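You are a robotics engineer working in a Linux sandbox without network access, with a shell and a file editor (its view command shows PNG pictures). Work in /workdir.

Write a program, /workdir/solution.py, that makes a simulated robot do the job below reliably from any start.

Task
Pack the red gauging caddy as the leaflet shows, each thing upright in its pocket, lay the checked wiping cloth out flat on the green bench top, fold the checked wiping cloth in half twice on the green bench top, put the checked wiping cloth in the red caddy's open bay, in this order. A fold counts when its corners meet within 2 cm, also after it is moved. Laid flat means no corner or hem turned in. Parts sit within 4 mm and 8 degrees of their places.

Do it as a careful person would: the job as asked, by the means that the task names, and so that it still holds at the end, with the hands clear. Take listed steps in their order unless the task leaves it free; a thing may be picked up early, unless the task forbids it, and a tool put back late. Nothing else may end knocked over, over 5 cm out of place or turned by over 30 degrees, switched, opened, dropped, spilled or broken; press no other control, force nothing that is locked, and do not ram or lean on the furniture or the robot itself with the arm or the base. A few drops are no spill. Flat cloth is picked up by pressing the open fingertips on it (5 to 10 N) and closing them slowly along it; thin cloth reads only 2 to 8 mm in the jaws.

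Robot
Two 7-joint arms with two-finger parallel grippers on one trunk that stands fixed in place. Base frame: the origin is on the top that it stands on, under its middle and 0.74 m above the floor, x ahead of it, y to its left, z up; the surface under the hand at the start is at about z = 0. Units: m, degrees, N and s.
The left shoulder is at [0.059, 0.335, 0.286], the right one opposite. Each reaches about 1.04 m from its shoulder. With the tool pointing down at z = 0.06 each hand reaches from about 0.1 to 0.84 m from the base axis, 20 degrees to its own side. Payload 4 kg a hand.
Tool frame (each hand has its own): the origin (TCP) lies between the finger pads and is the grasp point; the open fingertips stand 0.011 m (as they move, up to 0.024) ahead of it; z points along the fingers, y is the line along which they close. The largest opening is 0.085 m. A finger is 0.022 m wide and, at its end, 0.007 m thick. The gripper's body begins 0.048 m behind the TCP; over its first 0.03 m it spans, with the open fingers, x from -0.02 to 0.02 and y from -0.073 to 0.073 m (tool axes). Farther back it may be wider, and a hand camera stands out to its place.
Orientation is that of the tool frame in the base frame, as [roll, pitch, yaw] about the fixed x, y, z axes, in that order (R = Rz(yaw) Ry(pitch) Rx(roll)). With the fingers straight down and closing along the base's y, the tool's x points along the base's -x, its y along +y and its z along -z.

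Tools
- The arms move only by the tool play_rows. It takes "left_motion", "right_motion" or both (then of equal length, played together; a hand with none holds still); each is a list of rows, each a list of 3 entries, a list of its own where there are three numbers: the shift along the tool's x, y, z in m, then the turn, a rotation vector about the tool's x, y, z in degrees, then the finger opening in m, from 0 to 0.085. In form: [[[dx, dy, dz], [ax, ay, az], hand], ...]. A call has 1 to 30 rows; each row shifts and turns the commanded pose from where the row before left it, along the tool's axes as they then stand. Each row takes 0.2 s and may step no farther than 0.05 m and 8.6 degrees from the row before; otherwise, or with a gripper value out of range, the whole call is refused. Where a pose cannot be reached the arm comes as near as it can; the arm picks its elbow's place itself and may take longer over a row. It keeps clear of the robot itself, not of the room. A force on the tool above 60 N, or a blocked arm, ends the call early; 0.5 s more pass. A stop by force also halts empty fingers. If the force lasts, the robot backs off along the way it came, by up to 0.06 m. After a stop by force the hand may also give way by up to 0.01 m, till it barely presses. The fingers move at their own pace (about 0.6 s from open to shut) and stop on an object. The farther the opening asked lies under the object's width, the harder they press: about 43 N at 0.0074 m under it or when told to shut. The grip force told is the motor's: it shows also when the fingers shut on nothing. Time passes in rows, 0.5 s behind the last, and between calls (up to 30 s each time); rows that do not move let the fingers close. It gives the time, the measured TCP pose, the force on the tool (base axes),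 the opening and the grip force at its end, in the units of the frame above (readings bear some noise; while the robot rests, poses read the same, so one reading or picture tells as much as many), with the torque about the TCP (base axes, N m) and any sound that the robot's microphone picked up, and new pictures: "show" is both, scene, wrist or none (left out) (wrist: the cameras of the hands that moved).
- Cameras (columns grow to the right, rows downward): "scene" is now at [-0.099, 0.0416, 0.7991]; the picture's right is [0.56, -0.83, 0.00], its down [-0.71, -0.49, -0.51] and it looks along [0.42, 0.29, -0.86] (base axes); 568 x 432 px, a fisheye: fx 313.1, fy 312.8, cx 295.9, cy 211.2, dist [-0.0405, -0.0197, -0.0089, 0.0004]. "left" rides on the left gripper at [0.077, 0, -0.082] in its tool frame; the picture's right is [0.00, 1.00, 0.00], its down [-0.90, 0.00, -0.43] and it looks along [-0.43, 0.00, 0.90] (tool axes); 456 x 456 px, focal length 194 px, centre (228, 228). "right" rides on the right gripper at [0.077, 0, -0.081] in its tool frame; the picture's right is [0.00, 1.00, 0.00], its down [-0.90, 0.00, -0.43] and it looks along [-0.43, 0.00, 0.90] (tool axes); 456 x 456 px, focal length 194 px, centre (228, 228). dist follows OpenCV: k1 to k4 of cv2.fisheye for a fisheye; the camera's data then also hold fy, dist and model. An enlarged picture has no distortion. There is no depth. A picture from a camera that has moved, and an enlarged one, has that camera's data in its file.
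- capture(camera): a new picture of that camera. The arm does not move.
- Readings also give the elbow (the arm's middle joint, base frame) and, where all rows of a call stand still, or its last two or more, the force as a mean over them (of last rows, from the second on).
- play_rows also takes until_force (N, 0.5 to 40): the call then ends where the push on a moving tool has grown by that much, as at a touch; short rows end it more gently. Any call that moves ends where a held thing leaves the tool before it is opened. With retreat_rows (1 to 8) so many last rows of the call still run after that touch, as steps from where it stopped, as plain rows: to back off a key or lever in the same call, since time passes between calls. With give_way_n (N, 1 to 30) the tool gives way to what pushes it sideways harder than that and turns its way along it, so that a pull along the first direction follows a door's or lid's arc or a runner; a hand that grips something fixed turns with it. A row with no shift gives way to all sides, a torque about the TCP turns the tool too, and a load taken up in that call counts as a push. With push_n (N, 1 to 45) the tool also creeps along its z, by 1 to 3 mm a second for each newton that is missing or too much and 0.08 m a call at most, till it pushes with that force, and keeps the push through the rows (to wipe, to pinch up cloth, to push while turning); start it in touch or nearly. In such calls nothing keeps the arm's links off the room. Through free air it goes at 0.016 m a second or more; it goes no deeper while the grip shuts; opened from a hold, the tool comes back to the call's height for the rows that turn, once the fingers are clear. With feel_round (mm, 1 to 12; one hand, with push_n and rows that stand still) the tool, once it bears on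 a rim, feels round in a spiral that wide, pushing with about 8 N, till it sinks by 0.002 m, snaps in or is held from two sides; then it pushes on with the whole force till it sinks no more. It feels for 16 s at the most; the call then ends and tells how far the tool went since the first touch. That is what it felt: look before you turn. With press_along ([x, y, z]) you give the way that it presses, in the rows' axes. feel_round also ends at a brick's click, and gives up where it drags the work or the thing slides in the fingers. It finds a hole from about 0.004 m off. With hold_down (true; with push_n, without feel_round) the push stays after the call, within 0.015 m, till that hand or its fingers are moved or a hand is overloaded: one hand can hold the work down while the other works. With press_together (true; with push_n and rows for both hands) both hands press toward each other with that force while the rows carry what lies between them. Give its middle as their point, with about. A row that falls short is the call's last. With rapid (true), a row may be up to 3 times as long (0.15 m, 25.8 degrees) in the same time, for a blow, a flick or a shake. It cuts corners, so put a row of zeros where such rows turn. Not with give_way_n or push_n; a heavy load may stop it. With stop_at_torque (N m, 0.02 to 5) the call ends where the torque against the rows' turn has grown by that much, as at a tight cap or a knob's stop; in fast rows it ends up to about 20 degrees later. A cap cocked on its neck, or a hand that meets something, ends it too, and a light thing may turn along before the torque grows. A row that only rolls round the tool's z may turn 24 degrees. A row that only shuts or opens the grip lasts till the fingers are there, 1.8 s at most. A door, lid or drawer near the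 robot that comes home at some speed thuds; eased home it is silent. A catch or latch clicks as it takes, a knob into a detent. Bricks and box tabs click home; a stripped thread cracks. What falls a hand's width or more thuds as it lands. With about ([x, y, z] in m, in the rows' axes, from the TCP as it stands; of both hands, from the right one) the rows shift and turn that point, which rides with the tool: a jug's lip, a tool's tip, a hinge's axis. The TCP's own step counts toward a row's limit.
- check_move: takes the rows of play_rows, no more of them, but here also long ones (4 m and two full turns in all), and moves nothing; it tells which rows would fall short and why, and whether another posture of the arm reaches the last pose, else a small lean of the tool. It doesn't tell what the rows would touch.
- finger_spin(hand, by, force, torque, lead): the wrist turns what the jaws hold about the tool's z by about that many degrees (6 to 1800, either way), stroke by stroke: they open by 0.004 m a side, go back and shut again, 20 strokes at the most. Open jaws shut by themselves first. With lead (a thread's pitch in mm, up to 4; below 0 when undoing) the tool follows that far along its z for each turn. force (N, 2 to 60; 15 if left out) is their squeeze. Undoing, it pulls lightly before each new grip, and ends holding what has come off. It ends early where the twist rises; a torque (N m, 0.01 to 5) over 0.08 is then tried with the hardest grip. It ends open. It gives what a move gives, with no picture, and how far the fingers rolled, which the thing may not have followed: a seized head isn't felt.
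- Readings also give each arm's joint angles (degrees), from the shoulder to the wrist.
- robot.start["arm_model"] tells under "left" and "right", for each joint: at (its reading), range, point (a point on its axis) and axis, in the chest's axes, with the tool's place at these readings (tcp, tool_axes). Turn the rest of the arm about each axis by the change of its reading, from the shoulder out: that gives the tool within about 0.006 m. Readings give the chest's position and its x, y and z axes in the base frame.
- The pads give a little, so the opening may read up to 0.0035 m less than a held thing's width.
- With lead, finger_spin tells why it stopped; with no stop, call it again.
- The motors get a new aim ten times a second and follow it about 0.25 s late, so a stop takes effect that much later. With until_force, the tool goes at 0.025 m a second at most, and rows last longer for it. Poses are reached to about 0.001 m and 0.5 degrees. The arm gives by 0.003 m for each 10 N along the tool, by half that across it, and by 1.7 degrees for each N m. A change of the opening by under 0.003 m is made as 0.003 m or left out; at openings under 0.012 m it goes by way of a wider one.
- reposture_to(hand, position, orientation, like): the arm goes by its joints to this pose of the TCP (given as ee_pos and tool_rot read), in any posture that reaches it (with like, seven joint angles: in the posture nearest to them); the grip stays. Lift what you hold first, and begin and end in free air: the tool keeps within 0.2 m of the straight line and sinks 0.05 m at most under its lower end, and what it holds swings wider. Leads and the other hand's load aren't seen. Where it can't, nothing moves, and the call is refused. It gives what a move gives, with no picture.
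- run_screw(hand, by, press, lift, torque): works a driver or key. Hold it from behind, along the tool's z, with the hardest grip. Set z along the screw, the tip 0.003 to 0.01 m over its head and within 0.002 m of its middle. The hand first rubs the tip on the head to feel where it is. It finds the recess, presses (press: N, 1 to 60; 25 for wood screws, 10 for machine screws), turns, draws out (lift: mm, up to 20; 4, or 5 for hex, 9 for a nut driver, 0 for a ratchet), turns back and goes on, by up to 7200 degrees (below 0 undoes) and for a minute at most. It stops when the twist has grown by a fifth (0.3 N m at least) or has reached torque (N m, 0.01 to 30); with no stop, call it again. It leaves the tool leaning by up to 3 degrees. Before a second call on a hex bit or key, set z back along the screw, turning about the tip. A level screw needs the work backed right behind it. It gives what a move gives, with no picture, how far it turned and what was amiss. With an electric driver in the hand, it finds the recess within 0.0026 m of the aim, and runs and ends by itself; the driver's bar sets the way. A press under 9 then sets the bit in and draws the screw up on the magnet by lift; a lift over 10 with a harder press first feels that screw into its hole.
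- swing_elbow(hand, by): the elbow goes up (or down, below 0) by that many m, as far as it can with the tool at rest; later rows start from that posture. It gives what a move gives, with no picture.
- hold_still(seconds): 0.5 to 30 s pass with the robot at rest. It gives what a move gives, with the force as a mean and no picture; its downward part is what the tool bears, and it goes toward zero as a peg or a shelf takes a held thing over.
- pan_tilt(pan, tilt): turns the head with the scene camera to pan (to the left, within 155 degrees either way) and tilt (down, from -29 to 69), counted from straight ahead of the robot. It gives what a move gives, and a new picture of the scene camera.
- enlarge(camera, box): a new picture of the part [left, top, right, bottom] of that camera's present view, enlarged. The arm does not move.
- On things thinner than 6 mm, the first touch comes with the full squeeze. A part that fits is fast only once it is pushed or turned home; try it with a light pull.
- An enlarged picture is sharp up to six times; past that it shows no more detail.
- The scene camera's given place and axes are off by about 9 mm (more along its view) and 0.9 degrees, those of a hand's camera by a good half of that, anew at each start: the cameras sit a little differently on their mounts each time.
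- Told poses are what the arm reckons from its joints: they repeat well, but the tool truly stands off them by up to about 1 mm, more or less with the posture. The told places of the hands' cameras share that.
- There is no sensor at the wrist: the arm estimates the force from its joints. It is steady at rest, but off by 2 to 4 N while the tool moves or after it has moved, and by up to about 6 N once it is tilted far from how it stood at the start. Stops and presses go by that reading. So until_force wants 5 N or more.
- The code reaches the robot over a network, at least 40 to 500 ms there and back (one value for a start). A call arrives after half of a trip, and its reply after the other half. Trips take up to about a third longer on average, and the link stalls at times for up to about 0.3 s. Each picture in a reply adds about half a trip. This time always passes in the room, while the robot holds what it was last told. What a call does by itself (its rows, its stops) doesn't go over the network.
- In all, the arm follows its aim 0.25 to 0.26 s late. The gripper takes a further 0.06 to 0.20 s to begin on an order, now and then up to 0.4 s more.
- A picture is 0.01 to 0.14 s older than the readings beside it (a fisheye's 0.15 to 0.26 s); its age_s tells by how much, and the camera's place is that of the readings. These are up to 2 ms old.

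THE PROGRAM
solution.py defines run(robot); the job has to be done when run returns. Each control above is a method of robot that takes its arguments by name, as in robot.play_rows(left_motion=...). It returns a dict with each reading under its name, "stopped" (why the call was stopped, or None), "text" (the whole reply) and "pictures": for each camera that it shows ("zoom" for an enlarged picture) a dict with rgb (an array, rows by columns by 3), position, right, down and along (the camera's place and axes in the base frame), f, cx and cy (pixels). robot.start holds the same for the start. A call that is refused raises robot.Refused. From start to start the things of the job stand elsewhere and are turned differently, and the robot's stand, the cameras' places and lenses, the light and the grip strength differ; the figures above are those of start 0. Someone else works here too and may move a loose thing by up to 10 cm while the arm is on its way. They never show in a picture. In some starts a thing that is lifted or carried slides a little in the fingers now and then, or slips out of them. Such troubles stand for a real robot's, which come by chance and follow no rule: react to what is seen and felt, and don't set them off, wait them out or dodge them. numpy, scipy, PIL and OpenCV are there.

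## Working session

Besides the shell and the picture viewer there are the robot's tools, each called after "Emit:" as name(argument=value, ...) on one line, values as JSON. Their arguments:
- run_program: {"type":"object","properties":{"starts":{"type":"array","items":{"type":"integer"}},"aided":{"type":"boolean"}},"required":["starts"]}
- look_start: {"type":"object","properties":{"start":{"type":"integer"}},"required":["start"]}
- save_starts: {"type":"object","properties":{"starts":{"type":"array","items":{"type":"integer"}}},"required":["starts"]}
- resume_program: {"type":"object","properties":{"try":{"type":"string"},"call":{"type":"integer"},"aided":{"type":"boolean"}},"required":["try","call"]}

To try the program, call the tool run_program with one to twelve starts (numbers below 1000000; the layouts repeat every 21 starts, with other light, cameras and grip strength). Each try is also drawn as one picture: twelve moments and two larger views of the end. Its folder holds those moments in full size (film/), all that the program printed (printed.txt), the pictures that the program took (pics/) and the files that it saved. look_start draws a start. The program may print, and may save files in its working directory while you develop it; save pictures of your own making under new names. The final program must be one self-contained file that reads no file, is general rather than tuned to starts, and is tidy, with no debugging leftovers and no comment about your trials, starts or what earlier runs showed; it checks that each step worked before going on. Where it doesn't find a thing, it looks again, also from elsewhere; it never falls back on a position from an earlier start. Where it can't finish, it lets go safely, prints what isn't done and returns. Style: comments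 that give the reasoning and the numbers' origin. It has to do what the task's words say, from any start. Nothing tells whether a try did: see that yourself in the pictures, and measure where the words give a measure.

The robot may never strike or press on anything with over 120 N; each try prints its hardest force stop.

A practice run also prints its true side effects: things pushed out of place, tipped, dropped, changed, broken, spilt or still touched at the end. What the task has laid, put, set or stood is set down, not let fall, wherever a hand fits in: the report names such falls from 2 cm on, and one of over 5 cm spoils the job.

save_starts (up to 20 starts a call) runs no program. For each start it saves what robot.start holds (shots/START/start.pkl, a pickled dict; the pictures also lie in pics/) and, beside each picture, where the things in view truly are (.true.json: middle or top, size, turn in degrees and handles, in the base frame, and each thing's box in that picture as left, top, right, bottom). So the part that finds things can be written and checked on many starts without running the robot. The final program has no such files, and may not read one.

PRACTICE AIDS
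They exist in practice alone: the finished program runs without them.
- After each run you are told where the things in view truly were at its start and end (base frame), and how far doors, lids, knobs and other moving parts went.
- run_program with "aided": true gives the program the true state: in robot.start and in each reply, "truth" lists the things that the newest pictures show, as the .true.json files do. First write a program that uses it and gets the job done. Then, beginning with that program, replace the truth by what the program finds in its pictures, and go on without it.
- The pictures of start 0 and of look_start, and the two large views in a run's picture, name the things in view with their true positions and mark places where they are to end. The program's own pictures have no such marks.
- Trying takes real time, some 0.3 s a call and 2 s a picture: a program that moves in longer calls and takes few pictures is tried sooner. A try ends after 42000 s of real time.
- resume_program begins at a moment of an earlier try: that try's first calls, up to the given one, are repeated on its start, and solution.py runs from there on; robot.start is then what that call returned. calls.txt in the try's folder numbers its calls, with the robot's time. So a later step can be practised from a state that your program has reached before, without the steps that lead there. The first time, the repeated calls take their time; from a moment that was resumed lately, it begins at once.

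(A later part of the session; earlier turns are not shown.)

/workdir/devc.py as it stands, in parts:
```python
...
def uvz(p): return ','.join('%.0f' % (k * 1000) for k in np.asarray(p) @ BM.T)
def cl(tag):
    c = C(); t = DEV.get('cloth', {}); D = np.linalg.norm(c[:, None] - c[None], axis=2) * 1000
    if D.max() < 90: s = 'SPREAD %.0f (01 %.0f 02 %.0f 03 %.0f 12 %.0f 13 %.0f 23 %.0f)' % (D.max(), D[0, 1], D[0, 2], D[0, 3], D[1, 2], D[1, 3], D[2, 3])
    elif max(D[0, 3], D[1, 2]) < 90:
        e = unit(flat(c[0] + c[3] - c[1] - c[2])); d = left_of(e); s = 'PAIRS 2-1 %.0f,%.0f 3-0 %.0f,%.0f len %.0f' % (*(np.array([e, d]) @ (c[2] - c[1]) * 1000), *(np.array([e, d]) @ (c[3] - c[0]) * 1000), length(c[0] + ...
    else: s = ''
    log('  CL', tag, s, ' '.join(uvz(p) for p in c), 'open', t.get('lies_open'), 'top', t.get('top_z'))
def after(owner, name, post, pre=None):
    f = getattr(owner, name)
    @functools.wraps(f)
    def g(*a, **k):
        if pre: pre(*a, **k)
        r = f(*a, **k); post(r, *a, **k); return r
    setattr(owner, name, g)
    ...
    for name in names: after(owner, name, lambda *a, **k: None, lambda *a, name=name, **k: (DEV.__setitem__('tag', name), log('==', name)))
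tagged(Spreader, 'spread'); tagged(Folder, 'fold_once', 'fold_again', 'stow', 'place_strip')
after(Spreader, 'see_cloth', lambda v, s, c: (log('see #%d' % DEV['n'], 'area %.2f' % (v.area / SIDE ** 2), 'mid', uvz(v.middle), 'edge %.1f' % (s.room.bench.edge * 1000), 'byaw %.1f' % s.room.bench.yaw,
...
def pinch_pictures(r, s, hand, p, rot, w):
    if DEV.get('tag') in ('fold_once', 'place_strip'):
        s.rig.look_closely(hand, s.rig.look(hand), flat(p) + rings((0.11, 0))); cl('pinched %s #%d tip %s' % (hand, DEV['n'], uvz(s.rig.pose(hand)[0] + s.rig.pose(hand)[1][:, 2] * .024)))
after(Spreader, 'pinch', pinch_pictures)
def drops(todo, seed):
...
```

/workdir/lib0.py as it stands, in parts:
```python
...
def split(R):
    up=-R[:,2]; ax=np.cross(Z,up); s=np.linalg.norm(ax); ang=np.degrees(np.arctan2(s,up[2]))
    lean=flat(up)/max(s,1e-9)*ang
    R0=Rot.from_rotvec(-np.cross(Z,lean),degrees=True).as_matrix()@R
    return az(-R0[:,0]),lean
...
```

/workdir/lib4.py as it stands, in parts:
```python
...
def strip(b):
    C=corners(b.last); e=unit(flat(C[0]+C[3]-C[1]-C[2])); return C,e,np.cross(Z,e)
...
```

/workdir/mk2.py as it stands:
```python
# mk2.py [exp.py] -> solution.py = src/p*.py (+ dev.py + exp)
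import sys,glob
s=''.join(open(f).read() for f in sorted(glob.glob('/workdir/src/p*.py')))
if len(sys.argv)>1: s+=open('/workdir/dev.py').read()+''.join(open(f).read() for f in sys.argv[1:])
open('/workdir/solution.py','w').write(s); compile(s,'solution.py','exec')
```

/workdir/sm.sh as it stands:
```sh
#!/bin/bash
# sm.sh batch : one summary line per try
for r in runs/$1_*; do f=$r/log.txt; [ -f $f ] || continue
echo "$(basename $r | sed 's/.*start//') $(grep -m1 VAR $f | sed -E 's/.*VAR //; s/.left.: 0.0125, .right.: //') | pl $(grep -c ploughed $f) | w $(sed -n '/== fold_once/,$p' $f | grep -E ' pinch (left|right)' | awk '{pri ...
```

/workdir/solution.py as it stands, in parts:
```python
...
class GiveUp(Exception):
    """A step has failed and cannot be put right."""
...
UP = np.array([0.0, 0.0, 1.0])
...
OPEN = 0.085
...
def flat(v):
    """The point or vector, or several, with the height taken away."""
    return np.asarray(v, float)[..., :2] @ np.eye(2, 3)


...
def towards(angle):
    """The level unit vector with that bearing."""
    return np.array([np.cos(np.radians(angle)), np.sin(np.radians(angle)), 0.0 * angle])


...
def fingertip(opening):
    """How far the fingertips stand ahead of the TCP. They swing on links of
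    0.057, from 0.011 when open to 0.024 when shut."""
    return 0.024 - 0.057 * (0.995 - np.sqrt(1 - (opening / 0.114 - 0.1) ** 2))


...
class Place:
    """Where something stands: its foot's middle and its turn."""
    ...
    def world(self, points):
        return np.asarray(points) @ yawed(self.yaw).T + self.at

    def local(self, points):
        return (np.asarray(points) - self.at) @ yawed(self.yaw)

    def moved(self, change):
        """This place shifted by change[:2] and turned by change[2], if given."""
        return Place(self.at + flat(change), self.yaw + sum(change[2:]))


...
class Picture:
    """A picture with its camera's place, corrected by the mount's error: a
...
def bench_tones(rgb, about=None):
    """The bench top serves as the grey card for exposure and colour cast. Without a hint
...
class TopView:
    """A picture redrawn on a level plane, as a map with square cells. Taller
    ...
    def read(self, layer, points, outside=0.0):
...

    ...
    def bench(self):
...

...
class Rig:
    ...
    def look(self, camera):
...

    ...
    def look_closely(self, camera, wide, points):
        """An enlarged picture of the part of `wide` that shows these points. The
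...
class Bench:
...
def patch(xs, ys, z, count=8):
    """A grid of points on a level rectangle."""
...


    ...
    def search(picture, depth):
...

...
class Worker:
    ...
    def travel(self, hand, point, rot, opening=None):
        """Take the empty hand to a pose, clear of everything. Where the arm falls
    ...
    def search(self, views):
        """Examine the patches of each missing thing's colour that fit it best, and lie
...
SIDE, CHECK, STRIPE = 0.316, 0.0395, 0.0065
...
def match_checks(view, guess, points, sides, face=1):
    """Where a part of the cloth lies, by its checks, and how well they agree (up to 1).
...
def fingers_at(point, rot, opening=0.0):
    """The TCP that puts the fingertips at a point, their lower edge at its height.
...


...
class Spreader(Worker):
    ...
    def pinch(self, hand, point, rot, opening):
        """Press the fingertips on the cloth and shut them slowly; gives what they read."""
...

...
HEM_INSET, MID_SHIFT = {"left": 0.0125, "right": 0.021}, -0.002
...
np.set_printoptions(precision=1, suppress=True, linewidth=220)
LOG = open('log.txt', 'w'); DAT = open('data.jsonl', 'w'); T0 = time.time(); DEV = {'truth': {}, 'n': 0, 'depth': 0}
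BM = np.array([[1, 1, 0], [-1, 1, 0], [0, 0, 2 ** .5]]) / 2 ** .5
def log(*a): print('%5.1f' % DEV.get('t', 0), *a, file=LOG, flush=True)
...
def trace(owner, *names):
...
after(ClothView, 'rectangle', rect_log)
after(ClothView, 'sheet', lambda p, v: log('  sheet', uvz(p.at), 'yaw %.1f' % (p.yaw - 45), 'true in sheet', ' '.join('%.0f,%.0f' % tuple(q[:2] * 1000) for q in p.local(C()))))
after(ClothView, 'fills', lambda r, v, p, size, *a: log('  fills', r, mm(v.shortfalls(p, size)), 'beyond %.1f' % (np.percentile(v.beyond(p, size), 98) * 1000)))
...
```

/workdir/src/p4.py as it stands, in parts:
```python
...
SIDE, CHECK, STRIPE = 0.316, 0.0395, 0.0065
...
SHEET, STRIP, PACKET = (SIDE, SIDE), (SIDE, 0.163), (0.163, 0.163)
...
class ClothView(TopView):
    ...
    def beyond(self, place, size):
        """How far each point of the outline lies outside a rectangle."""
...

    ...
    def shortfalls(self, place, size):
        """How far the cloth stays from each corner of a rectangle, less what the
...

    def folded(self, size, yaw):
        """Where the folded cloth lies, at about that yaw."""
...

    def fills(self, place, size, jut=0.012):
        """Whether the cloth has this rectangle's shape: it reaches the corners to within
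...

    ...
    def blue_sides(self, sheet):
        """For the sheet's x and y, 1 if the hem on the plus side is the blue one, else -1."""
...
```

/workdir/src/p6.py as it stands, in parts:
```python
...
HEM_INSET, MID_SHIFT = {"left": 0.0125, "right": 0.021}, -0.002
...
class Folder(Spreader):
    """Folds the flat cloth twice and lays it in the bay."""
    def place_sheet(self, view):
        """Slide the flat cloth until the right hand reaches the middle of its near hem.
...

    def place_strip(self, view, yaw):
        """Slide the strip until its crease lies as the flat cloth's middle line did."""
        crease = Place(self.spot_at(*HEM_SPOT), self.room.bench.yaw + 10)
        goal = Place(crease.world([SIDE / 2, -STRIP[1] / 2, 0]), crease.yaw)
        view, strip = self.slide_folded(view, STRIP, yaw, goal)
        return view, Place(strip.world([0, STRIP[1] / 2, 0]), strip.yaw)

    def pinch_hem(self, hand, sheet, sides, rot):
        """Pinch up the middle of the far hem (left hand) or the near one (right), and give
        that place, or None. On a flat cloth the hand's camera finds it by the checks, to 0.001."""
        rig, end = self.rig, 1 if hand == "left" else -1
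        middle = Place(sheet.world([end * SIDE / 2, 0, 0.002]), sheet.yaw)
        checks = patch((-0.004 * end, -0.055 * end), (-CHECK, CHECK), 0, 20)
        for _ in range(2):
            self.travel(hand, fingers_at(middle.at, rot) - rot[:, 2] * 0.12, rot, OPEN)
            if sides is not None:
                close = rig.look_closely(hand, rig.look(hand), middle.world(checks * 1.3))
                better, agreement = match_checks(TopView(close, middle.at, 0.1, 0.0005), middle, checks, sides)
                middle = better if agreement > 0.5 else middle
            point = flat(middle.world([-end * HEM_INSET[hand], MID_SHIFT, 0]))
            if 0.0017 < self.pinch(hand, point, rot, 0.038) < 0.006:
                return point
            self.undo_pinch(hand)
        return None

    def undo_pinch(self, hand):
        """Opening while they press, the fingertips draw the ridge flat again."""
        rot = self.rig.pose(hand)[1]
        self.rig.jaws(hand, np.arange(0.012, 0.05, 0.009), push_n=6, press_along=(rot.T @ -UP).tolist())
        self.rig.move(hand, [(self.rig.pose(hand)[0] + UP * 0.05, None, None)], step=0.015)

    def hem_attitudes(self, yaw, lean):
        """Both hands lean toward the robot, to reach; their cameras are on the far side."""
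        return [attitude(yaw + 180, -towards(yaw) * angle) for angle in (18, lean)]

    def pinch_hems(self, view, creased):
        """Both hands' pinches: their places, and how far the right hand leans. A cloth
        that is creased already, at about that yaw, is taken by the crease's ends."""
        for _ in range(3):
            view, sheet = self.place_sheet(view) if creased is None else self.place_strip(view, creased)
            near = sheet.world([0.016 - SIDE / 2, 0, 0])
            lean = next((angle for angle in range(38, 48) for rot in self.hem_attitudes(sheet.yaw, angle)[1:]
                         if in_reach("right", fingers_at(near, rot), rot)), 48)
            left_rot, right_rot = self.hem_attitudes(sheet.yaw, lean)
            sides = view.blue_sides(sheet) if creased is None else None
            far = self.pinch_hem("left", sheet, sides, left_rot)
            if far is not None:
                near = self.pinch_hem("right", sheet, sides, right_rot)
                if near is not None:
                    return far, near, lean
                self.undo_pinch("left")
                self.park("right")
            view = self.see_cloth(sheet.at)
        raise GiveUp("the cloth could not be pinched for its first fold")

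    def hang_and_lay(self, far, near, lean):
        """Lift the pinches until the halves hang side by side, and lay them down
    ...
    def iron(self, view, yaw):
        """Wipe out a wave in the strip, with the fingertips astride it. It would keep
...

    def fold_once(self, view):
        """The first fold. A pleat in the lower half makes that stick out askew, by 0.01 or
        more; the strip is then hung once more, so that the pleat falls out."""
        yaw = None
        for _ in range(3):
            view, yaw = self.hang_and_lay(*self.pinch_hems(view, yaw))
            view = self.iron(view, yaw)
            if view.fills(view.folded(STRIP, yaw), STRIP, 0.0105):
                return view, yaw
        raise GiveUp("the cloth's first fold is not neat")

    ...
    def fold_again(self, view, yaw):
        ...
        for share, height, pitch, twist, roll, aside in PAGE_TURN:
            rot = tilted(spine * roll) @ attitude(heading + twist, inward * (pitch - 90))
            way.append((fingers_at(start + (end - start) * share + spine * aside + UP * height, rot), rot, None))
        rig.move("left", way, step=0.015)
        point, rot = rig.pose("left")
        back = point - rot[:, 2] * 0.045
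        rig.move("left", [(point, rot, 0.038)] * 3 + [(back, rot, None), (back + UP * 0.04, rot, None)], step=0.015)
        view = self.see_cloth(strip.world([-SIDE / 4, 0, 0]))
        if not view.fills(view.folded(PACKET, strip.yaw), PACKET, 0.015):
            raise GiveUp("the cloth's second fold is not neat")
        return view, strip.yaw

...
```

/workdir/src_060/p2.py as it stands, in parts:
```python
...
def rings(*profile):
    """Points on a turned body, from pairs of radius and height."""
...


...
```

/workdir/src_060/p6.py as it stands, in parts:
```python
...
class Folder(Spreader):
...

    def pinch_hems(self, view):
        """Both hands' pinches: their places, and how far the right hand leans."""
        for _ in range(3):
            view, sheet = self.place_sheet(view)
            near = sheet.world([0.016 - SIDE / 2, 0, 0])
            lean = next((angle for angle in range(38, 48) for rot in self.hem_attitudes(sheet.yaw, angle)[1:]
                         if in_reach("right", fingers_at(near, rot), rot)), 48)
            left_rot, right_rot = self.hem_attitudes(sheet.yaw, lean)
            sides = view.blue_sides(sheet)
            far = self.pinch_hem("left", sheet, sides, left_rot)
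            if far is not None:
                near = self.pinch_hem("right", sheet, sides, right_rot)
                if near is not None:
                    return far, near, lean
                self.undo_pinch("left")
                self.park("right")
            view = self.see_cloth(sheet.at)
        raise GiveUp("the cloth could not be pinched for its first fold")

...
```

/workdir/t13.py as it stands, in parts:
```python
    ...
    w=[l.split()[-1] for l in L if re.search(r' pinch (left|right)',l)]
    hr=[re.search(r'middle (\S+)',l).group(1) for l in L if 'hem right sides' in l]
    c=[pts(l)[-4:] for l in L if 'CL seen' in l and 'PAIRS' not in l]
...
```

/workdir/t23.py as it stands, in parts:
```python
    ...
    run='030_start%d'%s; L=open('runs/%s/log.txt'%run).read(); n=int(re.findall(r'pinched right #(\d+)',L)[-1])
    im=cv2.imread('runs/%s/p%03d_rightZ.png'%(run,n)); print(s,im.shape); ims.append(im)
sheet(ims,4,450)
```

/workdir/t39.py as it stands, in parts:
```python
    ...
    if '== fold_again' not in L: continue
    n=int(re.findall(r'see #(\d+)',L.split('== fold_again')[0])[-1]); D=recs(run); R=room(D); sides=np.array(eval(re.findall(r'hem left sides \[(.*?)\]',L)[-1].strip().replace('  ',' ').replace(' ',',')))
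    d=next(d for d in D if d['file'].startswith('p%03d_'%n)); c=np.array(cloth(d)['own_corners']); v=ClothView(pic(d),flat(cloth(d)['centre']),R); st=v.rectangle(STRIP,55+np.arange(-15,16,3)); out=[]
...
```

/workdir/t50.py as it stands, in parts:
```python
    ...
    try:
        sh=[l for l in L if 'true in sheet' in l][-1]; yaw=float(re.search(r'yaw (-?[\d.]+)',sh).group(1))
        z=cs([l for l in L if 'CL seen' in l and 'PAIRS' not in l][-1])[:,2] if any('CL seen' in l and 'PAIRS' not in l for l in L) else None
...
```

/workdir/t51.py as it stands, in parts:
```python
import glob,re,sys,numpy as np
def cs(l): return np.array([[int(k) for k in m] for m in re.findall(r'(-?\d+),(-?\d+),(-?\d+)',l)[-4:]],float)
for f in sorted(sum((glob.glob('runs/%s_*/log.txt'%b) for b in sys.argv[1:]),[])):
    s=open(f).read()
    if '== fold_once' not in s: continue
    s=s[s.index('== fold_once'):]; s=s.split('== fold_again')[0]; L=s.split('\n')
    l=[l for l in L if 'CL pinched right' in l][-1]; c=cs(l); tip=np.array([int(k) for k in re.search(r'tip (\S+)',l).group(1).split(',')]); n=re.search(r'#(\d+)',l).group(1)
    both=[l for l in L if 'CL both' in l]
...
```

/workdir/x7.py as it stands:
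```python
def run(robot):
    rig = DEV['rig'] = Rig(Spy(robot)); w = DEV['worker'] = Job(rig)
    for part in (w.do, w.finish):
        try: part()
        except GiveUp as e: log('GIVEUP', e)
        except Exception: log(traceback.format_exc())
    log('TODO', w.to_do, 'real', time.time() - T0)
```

```bash
cd /workdir; python mk2.py; cp solution.py /tmp/sol.py; cat > t52.py <<'E'
import glob,re,sys,json,numpy as np,cv2
sys.path.insert(0,'/tmp'); from sol import *
BM = np.array([[1, 1, 0], [-1, 1, 0], [0, 0, 2 ** .5]]) / 2 ** .5
def cs(l): return np.array([[int(k) for k in m] for m in re.findall(r'(-?\d+),(-?\d+),(-?\d+)',l)[-4:]],float)
for f in sorted(sum((glob.glob('runs/%s_*/log.txt'%b) for b in sys.argv[1:]),[])):
    s=open(f).read()
    if '== fold_once' not in s: continue
    s=s[s.index('== fold_once'):]; s=s.split('== fold_again')[0]; L=s.split('\n')
    D={}
    for x in open(f.replace('log.txt','data.jsonl')):
        x=json.loads(x); D[x['file']]=x
    yaw=float(re.search(r'yaw (-?[\d.]+)',[l for l in L if 'true in sheet' in l][-1]).group(1))+45
    out=f[5:17]
    for hand,end in (('left',1),('right',-1)):
        l=[l for l in L if 'CL pinched '+hand in l][-1]; c=cs(l); tip=np.array([int(k) for k in re.search(r'tip (\S+)',l).group(1).split(',')]); n=int(re.search(r'#(\d+)',l).group(1))
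        sides=np.array([int(k) for k in re.search(r'sides \[(.*?)\]',[l for l in L if 'hem %s sides'%hand in l][-1]).group(1).split()])
        d=D['p%03d_%sZ.png'%(n,hand)]; rgb=cv2.imread(f.replace('log.txt',d['file']))[:,:,::-1]
        rot=Rotation.from_euler('xyz',d['rot'],degrees=True).as_matrix()
        pic=Picture(dict(d['cam'],rgb=rgb),rot,np.array(d['mount']),bench_tones(rgb))
        p=flat(np.array(d['pos'])+rot[:,2]*.024); mid=Place(p+towards(yaw)*end*HEM_INSET[hand]*.7+UP*.002,yaw)
        view=TopView(pic,mid.at,.13,.0005); out+=' | '
        for side,k in ((1,0 if end>0 else 1),(-1,3 if end>0 else 2)):
            pts=patch((-.004*end,-.045*end),(side*.04,side*(.04+2*CHECK*.75)),0,20)
            pl,ag=match_checks(view,mid.moved(towards(yaw+90)[:2]*-side*.014),pts,sides)
            g=-side*mid.local(pl.world([0,side*.07,0]))[1]+.07
            out+=' g %.1f (%.2f) true %.0f'%(g*1000,ag,158-np.linalg.norm((c[k]-tip)[:2]))
    print(out)
E
python t52.py 056 058 060
```

```text
056_start153 |  g 14.8 (0.80) true 17 g 4.4 (0.76) true 41 |  g 12.2 (0.79) true 13 g 17.5 (0.77) true 17
056_start154 |  g 13.8 (0.81) true 16 g 4.8 (0.77) true 43 |  g 13.1 (0.80) true 14 g 24.1 (0.72) true 22
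056_start155 |  g 13.4 (0.80) true 18 g -1.3 (0.81) true 36 |  g 8.2 (0.80) true 10 g 19.2 (0.77) true 19
056_start156 |  g 14.8 (0.80) true 18 g 26.3 (0.66) true 28 |  g 12.8 (0.80) true 13 g 25.6 (0.73) true 25
056_start157 |  g 13.6 (0.76) true 17 g 28.0 (0.61) true 30 |  g 12.9 (0.78) true 12 g 24.8 (0.64) true 26
056_start158 |  g 13.7 (0.79) true 17 g 7.0 (0.75) true 45 |  g 14.4 (0.80) true 14 g 21.9 (0.74) true 22
056_start159 |  g 14.3 (0.79) true 16 g -2.6 (0.80) true 37 |  g 12.7 (0.79) true 13 g 18.5 (0.77) true 19
056_start160 |  g 14.0 (0.79) true 17 g -6.0 (0.80) true 33 |  g 9.9 (0.78) true 11 g 19.0 (0.78) true 16
056_start161 |  g 15.1 (0.80) true 18 g 5.2 (0.80) true 42 |  g 13.0 (0.79) true 13 g 25.5 (0.64) true 28
056_start162 |  g 14.5 (0.77) true 18 g 24.2 (0.68) true 26 |  g 12.9 (0.78) true 14 g 17.7 (0.78) true 17
056_start163 |  g 13.3 (0.79) true 17 g -3.8 (0.79) true 34 |  g 10.2 (0.80) true 11 g 18.1 (0.78) true 17
058_start164 |  g 13.9 (0.79) true 19 g 23.8 (0.69) true 25 |  g 12.2 (0.80) true 13 g 20.7 (0.76) true 19
058_start165 |  g 13.4 (0.79) true 16 g 0.7 (0.79) true 38 |  g 11.6 (0.80) true 13 g 19.3 (0.76) true 18
058_start166 |  g 15.1 (0.80) true 18 g 3.5 (0.79) true 40 |  g 12.2 (0.80) true 13 g 22.6 (0.67) true 27
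058_start167 |  g 14.5 (0.79) true 17 g 2.2 (0.77) true 41 |  g 11.5 (0.79) true 12 g 20.0 (0.77) true 19
058_start168 |  g 15.4 (0.80) true 19 g 24.7 (0.72) true 25 |  g 13.3 (0.80) true 13 g 18.1 (0.76) true 18
058_start169 |  g 15.0 (0.79) true 18 g 1.1 (0.81) true 37 |  g 11.6 (0.80) true 13 g 21.0 (0.76) true 19
058_start170 |  g 13.1 (0.79) true 14 g -6.7 (0.81) true 29 |  g 13.3 (0.80) true 13 g 17.7 (0.78) true 18
058_start172 |  g 13.5 (0.80) true 15 g 2.7 (0.77) true 42 |  g 13.0 (0.80) true 13 g 28.5 (0.66) true 28
058_start173 |  g 13.0 (0.79) true 15 g -6.7 (0.81) true 32 |  g 11.8 (0.80) true 11 g 19.3 (0.75) true 19
058_start174 |  g 15.5 (0.78) true 17 g 1.6 (0.75) true 39 |  g 12.6 (0.79) true 14 g 24.1 (0.72) true 24
058_start175 |  g 14.6 (0.78) true 17 g 26.1 (0.66) true 26 |  g 11.8 (0.79) true 11 g 18.1 (0.77) true 17
058_start176 |  g 14.3 (0.79) true 17 g -1.9 (0.79) true 37 |  g 12.0 (0.79) true 12 g 19.2 (0.77) true 18
060_start189 |  g 13.9 (0.79) true 16 g 3.7 (0.73) true 43 |  g 11.8 (0.79) true 14 g 18.1 (0.77) true 17
060_start190 |  g 14.0 (0.79) true 18 g 1.5 (0.80) true 40 |  g 14.1 (0.79) true 15 g 23.5 (0.74) true 23
060_start191 |  g 14.1 (0.78) true 19 g 25.0 (0.64) true 27 |  g 13.5 (0.79) true 14 g 20.2 (0.76) true 22
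060_start192 |  g 14.3 (0.78) true 15 g 2.6 (0.75) true 41 |  g 11.6 (0.78) true 12 g 21.3 (0.74) true 22
060_start193 |  g 15.6 (0.79) true 18 g 8.9 (0.78) true 45 |  g 15.5 (0.76) true 18 g 15.7 (0.74) true 16
060_start194 |  g 15.1 (0.79) true 18 g 3.1 (0.79) true 41 |  g 12.6 (0.79) true 13 g 18.0 (0.78) true 17
060_start195 |  g 14.2 (0.81) true 18 g -0.2 (0.80) true 36 |  g 12.0 (0.80) true 13 g 20.7 (0.74) true 20
060_start196 |  g 17.2 (0.77) true 20 g 10.2 (0.78) true 46 |  g 11.7 (0.79) true 13 g 21.8 (0.75) true 20
060_start197 |  g 16.5 (0.79) true 20 g 7.2 (0.79) true 43 |  g 12.9 (0.79) true 13 g 16.9 (0.75) true 18
060_start198 |  g 13.6 (0.79) true 17 g 2.9 (0.77) true 41 |  g 12.1 (0.79) true 11 g 17.9 (0.77) true 19
060_start199 |  g 15.8 (0.78) true 16 g -0.5 (0.80) true 37 |  g 12.3 (0.77) true 12 g 23.0 (0.76) true 20
060_start200 |  g 13.4 (0.78) true 15 g 0.6 (0.74) true 39 |  g 10.1 (0.78) true 11 g 20.9 (0.75) true 18
```

```bash
cd /workdir; for b in 056 058 060; do ./sm.sh $b; done | cut -c1-150; python t30.py 056 058 060 | tail -12 | cut -c1-200
```

```text
152  | pl 0 | w | M1  | | GIVEUP the dip tape is not in its pocket 
153  | pl 0 | w l4.0 r2.4 | M1 -8,-9 -2,-8 | 19 20 20 18 | stowed True 
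154  | pl 0 | w l4.0 r2.8 | M1 -4,-10 2,-6 | 18 19 14 | stowed True 
155  | pl 0 | w l3.6 r4.4 | M1 -5,-6 -2,-10 | 11 12 13 | stowed True 
156  | pl 0 | w l2.4 r2.4 | M1 -5,-8 -0,-5 | 13 13 14 | stowed True 
157  | pl 0 | w l2.9 r2.6 | M1 -5,-8 -1,-6 | 12 12 13 | stowed True 
158  | pl 0 | w l3.5 r2.9 | M1 -6,-7 -4,-6 | 13 14 15 | stowed False GIVEUP the folded cloth does not lie flat in the bay 
159  | pl 0 | w l3.7 r2.3 | M1 -4,-6 -2,-6 | 13 13 14 | stowed True 
160  | pl 0 | w l3.6 r3.6 | M1 -2,-10 -0,-1 | 12 12 14 | stowed True 
161  | pl 0 | w l2.5 r2.8 | M1 -5,-7 2,-5 | 15 17 13 | stowed True 
162  | pl 0 | w l2.5 r2.5 | M1 -4,-8 0,-6 | 14 15 14 | stowed True 
163  | pl 0 | w l3.6 r3.6 | M1 -3,-7 -0,-5 | 13 14 11 | stowed True 
164 11 | pl 0 | w l2.4 r2.4 | M1 -2,-8 -1,-6 | 11 10 16 | stowed True 
165 6 | pl 0 | w l4.1 r3.0 | M1 -3,-10 0,-4 | 12 11 16 |  stowed True 
166 2 | pl 0 | w l2.3 r2.3 | M1 -0,-5 2,-3 | 9 9 12 | stowed True 
167 4 | pl 0 | w l4.1 r4.1 | M1 -1,-11 -1,0 | 12 12 17 |  stowed True 
168 7 | pl 0 | w l2.3 r2.3 | M1 -5,-8 -2,-5 | 14 15 15 |  stowed True 
169 1 | pl 0 | w l2.4 r2.4 | M1 -7,-8 -3,-10 | 13 13 19 |  stowed True 
170 3 | pl 0 | w l2.4 r2.4 | M1 -5,-8 -7,-4 | 11 12 16 | stowed True 
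172 5 | pl 0 | w l3.9 r2.4 | M1 -5,-7 -2,-5 | 11 11 15 | stowed True 
173 8 | pl 0 | w l4.4 r2.3 | M1 -3,-8 -2,-6 | 12 11 18 | stowed True 
174 10 | pl 0 | w l2.6 r2.6 | M1 -3,-10 1,-7 | 14 14 16 | stowed True 
175 9 | pl 0 | w l4.0 r2.4 | M1 -6,-8 -2,-6 | 11 11 16 |  stowed True 
176 0 | pl 0 | w l3.6 r4.1 | M1 -6,-9 -2,-8 | 15 16 16 | stowed True 
189  | pl 0 | w l4.2 r2.7 | M1 -2,-9 1,-3 | 11 12 13 | stowed True 
190  | pl 0 | w l3.7 r2.2 | M1 -6,-7 -1,-9 | 16 17 16 | stowed True 
191  | pl 0 | w l2.3 r2.3 | M1 -4,-5 -2,-6 | 9 10 14 | stowed True 
192  | pl 0 | w l4.3 r5.2 | M1 -1,-7 1,-2 | 14 14 12 | stowed True 
193  | pl 0 | w l2.4 r2.4 | M1 12,-39 -11,11 | | GIVEUP the cloth's fold is not neat 
194  | pl 0 | w l2.4 r2.4 | M1 -6,-9 -2,-10 | 20 20 | stowed True 
195  | pl 0 | w l4.0 r2.9 | M1 -1,-8 2,-1 | 12 12 14 | stowed True 
196  | pl 0 | w l2.3 r2.3 | M1 -9,-7 -4,-6 | 16 16 15 | stowed True 
197  | pl 0 | w l2.4 r2.8 | M1 -2,-12 -1,0 | 12 12 17 | stowed True 
198  | pl 0 | w l4.0 r2.2 | M1 -4,-6 3,-3 | 10 14 12 | stowed True 
199  | pl 0 | w l2.3 r2.3 | M1 -5,-8 1,-3 | 13 13 15 | stowed True 
200  | pl 0 | w l4.2 r4.9 | M1 -7,-8 -1,-6 | 14 13 14 | stowed True 
60_189 3 b -2  -2   6  -2 z 6  1  4  4 =11 | b -2  -2   6  -2 z 6  1  4  5 =11 | b  3  -7   5  -1 z 5 11  6  5 =14
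60_190 3 b -7   0   8  -1 z 7  1  5  6 =16 | b -7   1   8  -1 z 7  0  3  5 =17 | b -3  -6   6   3 z 5 13  7  6 =15
60_191 3 b -3  -0   4  -0 z 8  1  6  7 = 8 | b -3  -1   3   1 z 8 -2  4  6 =10 | b  1  -7   2   3 z 5 16  8  7 =14
60_192 3 b -4   1   8  -4 z 6  1  4  4 =14 | b -4   1   8  -4 z 6 -1  2  5 =13 | b  0  -5   6  -1 z 5 12  6  6 =13
60_195 3 b -3  -2   6  -2 z 7  1  4  5 =11 | b -1  -2   6  -2 z 6  0  2  4 =11 | b  2  -7   6  -1 z 5 11  6  5 =14
60_196 3 b -6   2   8  -2 z 6  1  4  4 =16 | b -6   2   8  -2 z 6  1  4  4 =17 | b -4  -5   6   2 z 5 11  7  7 =15
60_197 3 b  1  -4   8  -4 z 5  1  4  5 =13 | b  1  -4   7  -4 z 5  1  3  5 =12 | b  6 -10   6  -2 z 5 10  6  5 =17
60_198 3 b -3  -1   5  -1 z 8  1  2  4 =10 | b -3  -1   4  -1 z 9 -1 -2  3 =14 | b  2  -7   5   1 z 5 12 13  7 =12
60_199 3 b -4  -2   7  -1 z 7  1  4  5 =13 | b -4  -2   6  -2 z 7  1  3  5 =13 | b  0  -7   6   1 z 5 11  8  6 =15
60_200 3 b -6  -0   8  -2 z 6  1  3  5 =14 | b -4  -0   6  -2 z 6  0  3  5 =13 | b -0  -5   6  -0 z 5 11  7  6 =14
edge-F2 a [-0.8  0.2  0.6  0. ] [0.6 0.4 0.5 0.5] b [ 0.5 -0.  -0.5  0. ] [0.5 0.5 0.4 0.4]
bay-edge a [-1.4  1.4 -0.2  0.1] [0.9 0.7 0.8 0.7] b [ 3.7 -5.4 -0.7  2.5] [0.9 1.1 1.  1.1]
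```

```bash
cd /workdir; for f in runs/05[68]_*/log.txt runs/060_*/log.txt; do echo "$(echo $f | cut -c15-17) $(sed -n '/== fold_again/,$p' $f | grep -E 'fills|== stow' | awk '{if($2=="==")printf "|| "; else {n=split($4,a,",");m=0;for(i=1;i<=n;i++)if(a[i]>m)m=a[i]; printf "%s s%.0f b%.0f  ",substr($3,1,1),m,$6}}')"; done; diff <(sed -n '/def slide_folded/,/def on_edge/p' src_060/p6.py) <(sed -n '/def slide_folded/,/def on_edge/p' src/p6.py); grep -n "def fills" -A6 src_060/p4.py
```

```text
152 
153 T s10 b7  T s4 b6  || T s4 b6  T s1 b4  T s0 b5  
154 T s9 b6  T s2 b6  || T s3 b6  T s1 b7  
155 T s7 b6  T s3 b6  || T s5 b9  T s4 b2  
156 T s10 b7  T s2 b6  || T s5 b8  T s4 b2  
157 T s11 b6  T s2 b6  || T s7 b4  T s3 b4  
158 T s11 b6  T s3 b6  || T s3 b6  T s4 b3  
159 T s10 b7  T s3 b5  || T s4 b7  T s2 b6  
160 T s12 b6  T s2 b7  || T s10 b6  T s8 b2  
161 T s11 b7  T s3 b6  || T s4 b7  T s2 b4  
162 T s11 b6  T s2 b4  || T s7 b7  T s6 b3  
163 T s9 b6  T s4 b5  || T s3 b6  T s2 b5  
164 T s10 b8  T s3 b6  || T s7 b5  T s5 b4  
165 T s11 b6  T s2 b6  || T s6 b5  T s6 b1  
166 T s10 b5  T s6 b6  || T s6 b6  T s6 b3  
167 T s12 b6  T s2 b6  || T s9 b6  T s8 b2  
168 T s11 b7  T s2 b5  || T s7 b5  T s8 b2  
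169 T s9 b7  T s2 b5  || T s4 b8  T s2 b2  
170 T s10 b10  T s2 b6  || T s6 b6  T s6 b3  
172 T s11 b7  T s2 b5  || T s6 b7  T s5 b3  
173 T s10 b7  T s2 b4  || T s6 b5  T s5 b2  
174 T s10 b7  T s2 b6  || T s4 b7  T s1 b2  
175 T s10 b7  T s2 b6  T s2 b7  || T s7 b3  T s7 b2  
176 T s10 b7  T s1 b4  || T s4 b8  T s2 b1  
189 T s10 b6  T s2 b6  || T s9 b5  T s9 b2  
190 T s10 b7  T s2 b6  || T s5 b8  T s4 b3  
191 T s10 b8  T s5 b7  || T s4 b7  T s6 b3  
192 T s10 b6  T s4 b7  || T s9 b4  T s10 b2  
193 T s10 b12  F s2 b13  
194 T s10 b8  T s2 b6  || T s11 b9  T s1 b3  
195 T s11 b6  T s2 b6  || T s5 b5  T s4 b2  
196 T s14 b7  T s3 b5  T s3 b5  || T s7 b6  T s4 b1  
197 T s12 b5  T s2 b6  || T s9 b6  T s9 b2  
198 T s10 b5  T s6 b5  || T s7 b7  T s7 b4  
199 T s11 b5  T s3 b5  || T s6 b4  T s3 b2  
200 T s12 b7  T s2 b6  || T s6 b6  T s6 b3  
0a1,20
>     def slide_folded(self, view, size, yaw, goal):
>         """Slide and turn the folded cloth, which lies at about that yaw, to a place. On the
>         way to the bench's edge it turns while it is still 0.05 inside."""
>         bench = self.room.bench
>         for _ in range(5):
>             place = view.folded(size, yaw)
>             turn, shift = wrap(goal.yaw - place.yaw), goal.at - place.at
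>             # Every slide shifts the layers a little, so the limits are wide.
>             if abs(turn) < 8 and -0.005 < shift @ bench.v < 0.004 and abs(shift @ bench.u) < 0.02:
>                 return view, place
>             legs = [(goal.at, turn)]
>             if abs(turn) > 20:
>                 # The packet swings on by 2 degrees as it goes over the edge.
>                 turn -= 2 * (size == PACKET)
>                 legs = [(goal.at - bench.v * 0.05 + bench.u * 0.025 * (size == STRIP), turn), (goal.at, turn)]
>             self.slide(place.at, towards(place.yaw), legs)
>             view, yaw = self.see_cloth(goal.at), goal.yaw
>         raise GiveUp("the folded cloth could not be slid into place")
> 
>     def on_edge(self, point, inward):
123:    def fills(self, place, size):
124-        """Whether the cloth has this rectangle's shape, to within the 0.02 that a fold allows."""
125-        return self.shortfalls(place, size).max() < 0.022 and np.percentile(self.beyond(place, size), 98) < 0.012
126-
127-    def is_wavy(self, strip):
128-        """Whether a wave crosses the strip's far end. It puts the checks there out
129-        of step with those in the middle; the slack of a good fold makes 0.004."""
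```

```bash
cd /workdir; cp -r src src_061; python - <<'E'
import re
p='src/p6.py'; s=open(p).read()
a=s.index('    def place_strip'); b=s.index('    def pinch_hem(')
s=s[:a]+s[b:]
a=s.index('    def pinch_hem('); b=s.index('    def undo_pinch')
s=s[:a]+'''    def pinch_hem(self, hand, sheet, sides, rot):
        """Pinch up the middle of the far hem (left hand) or the near one (right), and give
        that place, or None. The hand's camera finds it by the checks, to 0.001."""
        rig, end = self.rig, 1 if hand == "left" else -1
        middle = Place(sheet.world([end * SIDE / 2, 0, 0.002]), sheet.yaw)
        checks = patch((-0.004 * end, -0.055 * end), (-CHECK, CHECK), 0, 20)
        for _ in range(2):
            self.travel(hand, fingers_at(middle.at, rot) - rot[:, 2] * 0.12, rot, OPEN)
            close = rig.look_closely(hand, rig.look(hand), middle.world(checks * 1.3))
            better, agreement = match_checks(TopView(close, middle.at, 0.1, 0.0005), middle, checks, sides)
            middle = better if agreement > 0.5 else middle
            point = flat(middle.world([-end * HEM_INSET[hand], MID_SHIFT, 0]))
            if 0.0017 < self.pinch(hand, point, rot, 0.038) < 0.006:
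                if hand == "left" or not self.is_lopsided(middle, sides):
                    return point
            self.undo_pinch(hand)
        return None

    def is_lopsided(self, middle, sides):
        """Whether the right hand's ridge is off the near hem's middle. By their checks, a good
        one draws in 0.013 of the half that will lie below, and 0.017 or more of the other."""
        rig, drawn = self.rig, []
        point, rot = rig.pose("right")
        ridge = Place(middle.world(middle.local(point + rot[:, 2] * fingertip(0)) * [0, 1, 0]), middle.yaw)
        view = TopView(rig.look_closely("right", rig.look("right"), flat(point) + rings((0.11, 0))), ridge.at, 0.13, 0.0005)
        for side, usual in ((1, 0.013), (-1, 0.02)):
            checks = patch((0.004, 0.045), (side * 0.04, side * 0.1), 0, 20)
            half, agreement = match_checks(view, Place(ridge.world([0, -side * usual, 0]), ridge.yaw), checks, sides)
            drawn.append(0.07 - side * ridge.local(half.world([0, side * 0.07, 0]))[1] if agreement > 0.5 else usual)
        return drawn[0] > drawn[1] - 0.002

'''+s[b:]
a=s.index('    def pinch_hems('); b=s.index('            near = sheet.world([0.016')
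s=s[:a]+'''    def pinch_hems(self, view):
        """Both hands' pinches: their places, and how far the right hand leans."""
        for _ in range(3):
            view, sheet = self.place_sheet(view)
'''+s[b:]
s=s.replace('sides = view.blue_sides(sheet) if creased is None else None','sides = view.blue_sides(sheet)')
a=s.index('    def fold_once('); b=s.index('    def slide_folded')
s=s[:a]+'''    def fold_once(self, view):
        """The first fold, along the bench. Gives a view of the strip and its yaw."""
        view, yaw = self.hang_and_lay(*self.pinch_hems(view))
        view = self.iron(view, yaw)
        if not view.fills(view.folded(STRIP, yaw), STRIP):
            raise GiveUp("the cloth's first fold is not neat")
        return view, yaw

'''+s[b:]
s=s.replace('view.folded(PACKET, strip.yaw), PACKET, 0.015)','view.folded(PACKET, strip.yaw), PACKET)')
open(p,'w').write(s)
p='src/p4.py'; s=open(p).read()
a=s.index('    def fills('); b=s.index('    def is_wavy')
s=s[:a]+'''    def fills(self, place, size):
        """Whether the cloth has this rectangle's shape, to within the 0.02 that a fold
        allows. What juts out on one side shifts the rectangle by part of that."""
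        return self.shortfalls(place, size).max() < 0.022 and np.percentile(self.beyond(place, size), 98) < 0.013

'''+s[b:]
open(p,'w').write(s)
s=open('devc.py').read()
s=s.replace(", 'stow', 'place_strip')",", 'stow')").replace("('fold_once', 'place_strip')","('fold_once',)")
s=s.replace("after(Spreader, 'pinch', pinch_pictures)","trace(Folder, 'is_lopsided')\ndef pinch_pictures(r, s, hand, p, rot, w):\n    if DEV.get('tag') == 'fold_once': cl('pinched %s #%d tip %s' % (hand, DEV['n'], uvz(s.rig.pose(hand)[0] + s.rig.pose(hand)[1][:, 2] * .024)))\nafter(Spreader, 'pinch', pinch_pictures)")
open('devc.py','w').write(s)
E
grep -n "def patch" -A6 src/p2.py; grep -n "def rings" -A6 src/p2.py; python mk2.py; cp solution.py /tmp/sol.py
cat > t53.py <<'E'
import glob,re,sys,json,numpy as np,cv2
sys.path.insert(0,'/tmp'); import sol; from sol import *
for f in sorted(sum((glob.glob('runs/%s_*/log.txt'%b) for b in sys.argv[1:]),[])):
    s=open(f).read()
    if '== fold_once' not in s: continue
    s=s[s.index('== fold_once'):]; s=s.split('== fold_again')[0]; L=s.split('\n')
    D={}
    for x in open(f.replace('log.txt','data.jsonl')):
        x=json.loads(x); D[x['file']]=x
    yaw=float(re.search(r'yaw (-?[\d.]+)',[l for l in L if 'true in sheet' in l][-1]).group(1))+45
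    l=[l for l in L if 'CL pinched right' in l][-1]; n=int(re.search(r'#(\d+)',l).group(1))
    sides=np.array([int(k) for k in re.search(r'sides \[(.*?)\]',[l for l in L if 'hem right sides' in l][-1]).group(1).split()])
    d=D['p%03d_rightZ.png'%n]; rgb=cv2.imread(f.replace('log.txt',d['file']))[:,:,::-1]
    rot=Rotation.from_euler('xyz',d['rot'],degrees=True).as_matrix()
    pic=Picture(dict(d['cam'],rgb=rgb),rot,np.array(d['mount']),bench_tones(rgb))
    u,v,_=map(int,re.search(r'pinch right (\S+)',[l for l in L if ' pinch right' in l][-1]).group(1).split(','))
    p=np.array([u-v,u+v,0])/1000/2**.5; mid=Place(p-towards(yaw)*.021+towards(yaw+90)*.002+UP*.002,yaw)
    class R:
        pose=lambda s,h:(np.array(d['pos']),rot); look=lambda s,c:None; look_closely=lambda s,*a:pic
    w=Folder.__new__(Folder); w.rig=R(); got={}
    def tr(fr,ev,arg):
        if fr.f_code.co_name=='is_lopsided':
            if ev=='return': got.update(fr.f_locals)
            return tr
    sys.settrace(tr); r=w.is_lopsided(mid,sides); sys.settrace(None)
    print(f[14:17],r,'%.1f'%((got['drawn'][0]-got['drawn'][1])*1000),end=' | ')
E
python t53.py 056 058 060
```

```text
162:def patch(xs, ys, z, count=8):
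163-    """A grid of points on a level rectangle."""
164-    return np.array([[x, y, z] for x in np.linspace(*xs, count) for y in np.linspace(*ys, count)])
165-
166-
167-def find_caddy(view):
168-    """The caddy from its red bay and the dark block of pockets beside it."""
5:def rings(*profile):
6-    """Points on a turned body, from pairs of radius and height."""
7-    return np.array([towards(a) * r + UP * z for r, z in profile for a in range(0, 360, 15)])
8-
9-
10-def block(size, rounding=0.0):
11-    """Points on a box that stands on the origin, with rounded edges."""
153 False -4.9 | 154 False -11.6 | 155 False -11.8 | 156 False -13.5 | 157 False -12.3 | 158 False -8.4 | 159 False -6.4 | 160 False -9.7 | 161 False -12.5 | 162 False -5.1 | 163 False -8.3 | 164 False -8.8 | 165 False -7.6 | 166 False -10.9 | 167 False -8.5 | 168 False -5.6 | 169 False -9.6 | 170 False -3.9 | 172 False -16.3 | 173 False -7.3 | 174 False -10.8 | 175 False -7.1 | 176 False -5.9 | 189 False -4.9 | 190 False -9.3 | 191 False -7.0 | 192 False -9.3 | 193 True -1.6 | 194 False -6.0 | 195 False -9.1 | 196 False -10.0 | 197 False -6.0 | 198 False -5.8 | 199 False -10.1 | 200 False -11.3 | 
```

```bash
cd /workdir; sed -i 's/return drawn\[0\] > drawn\[1\] - 0.002/return drawn[0] > drawn[1] - 0.003/' src/p6.py; python mk2.py devc.py x7.py
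```

```text
(no output)
```

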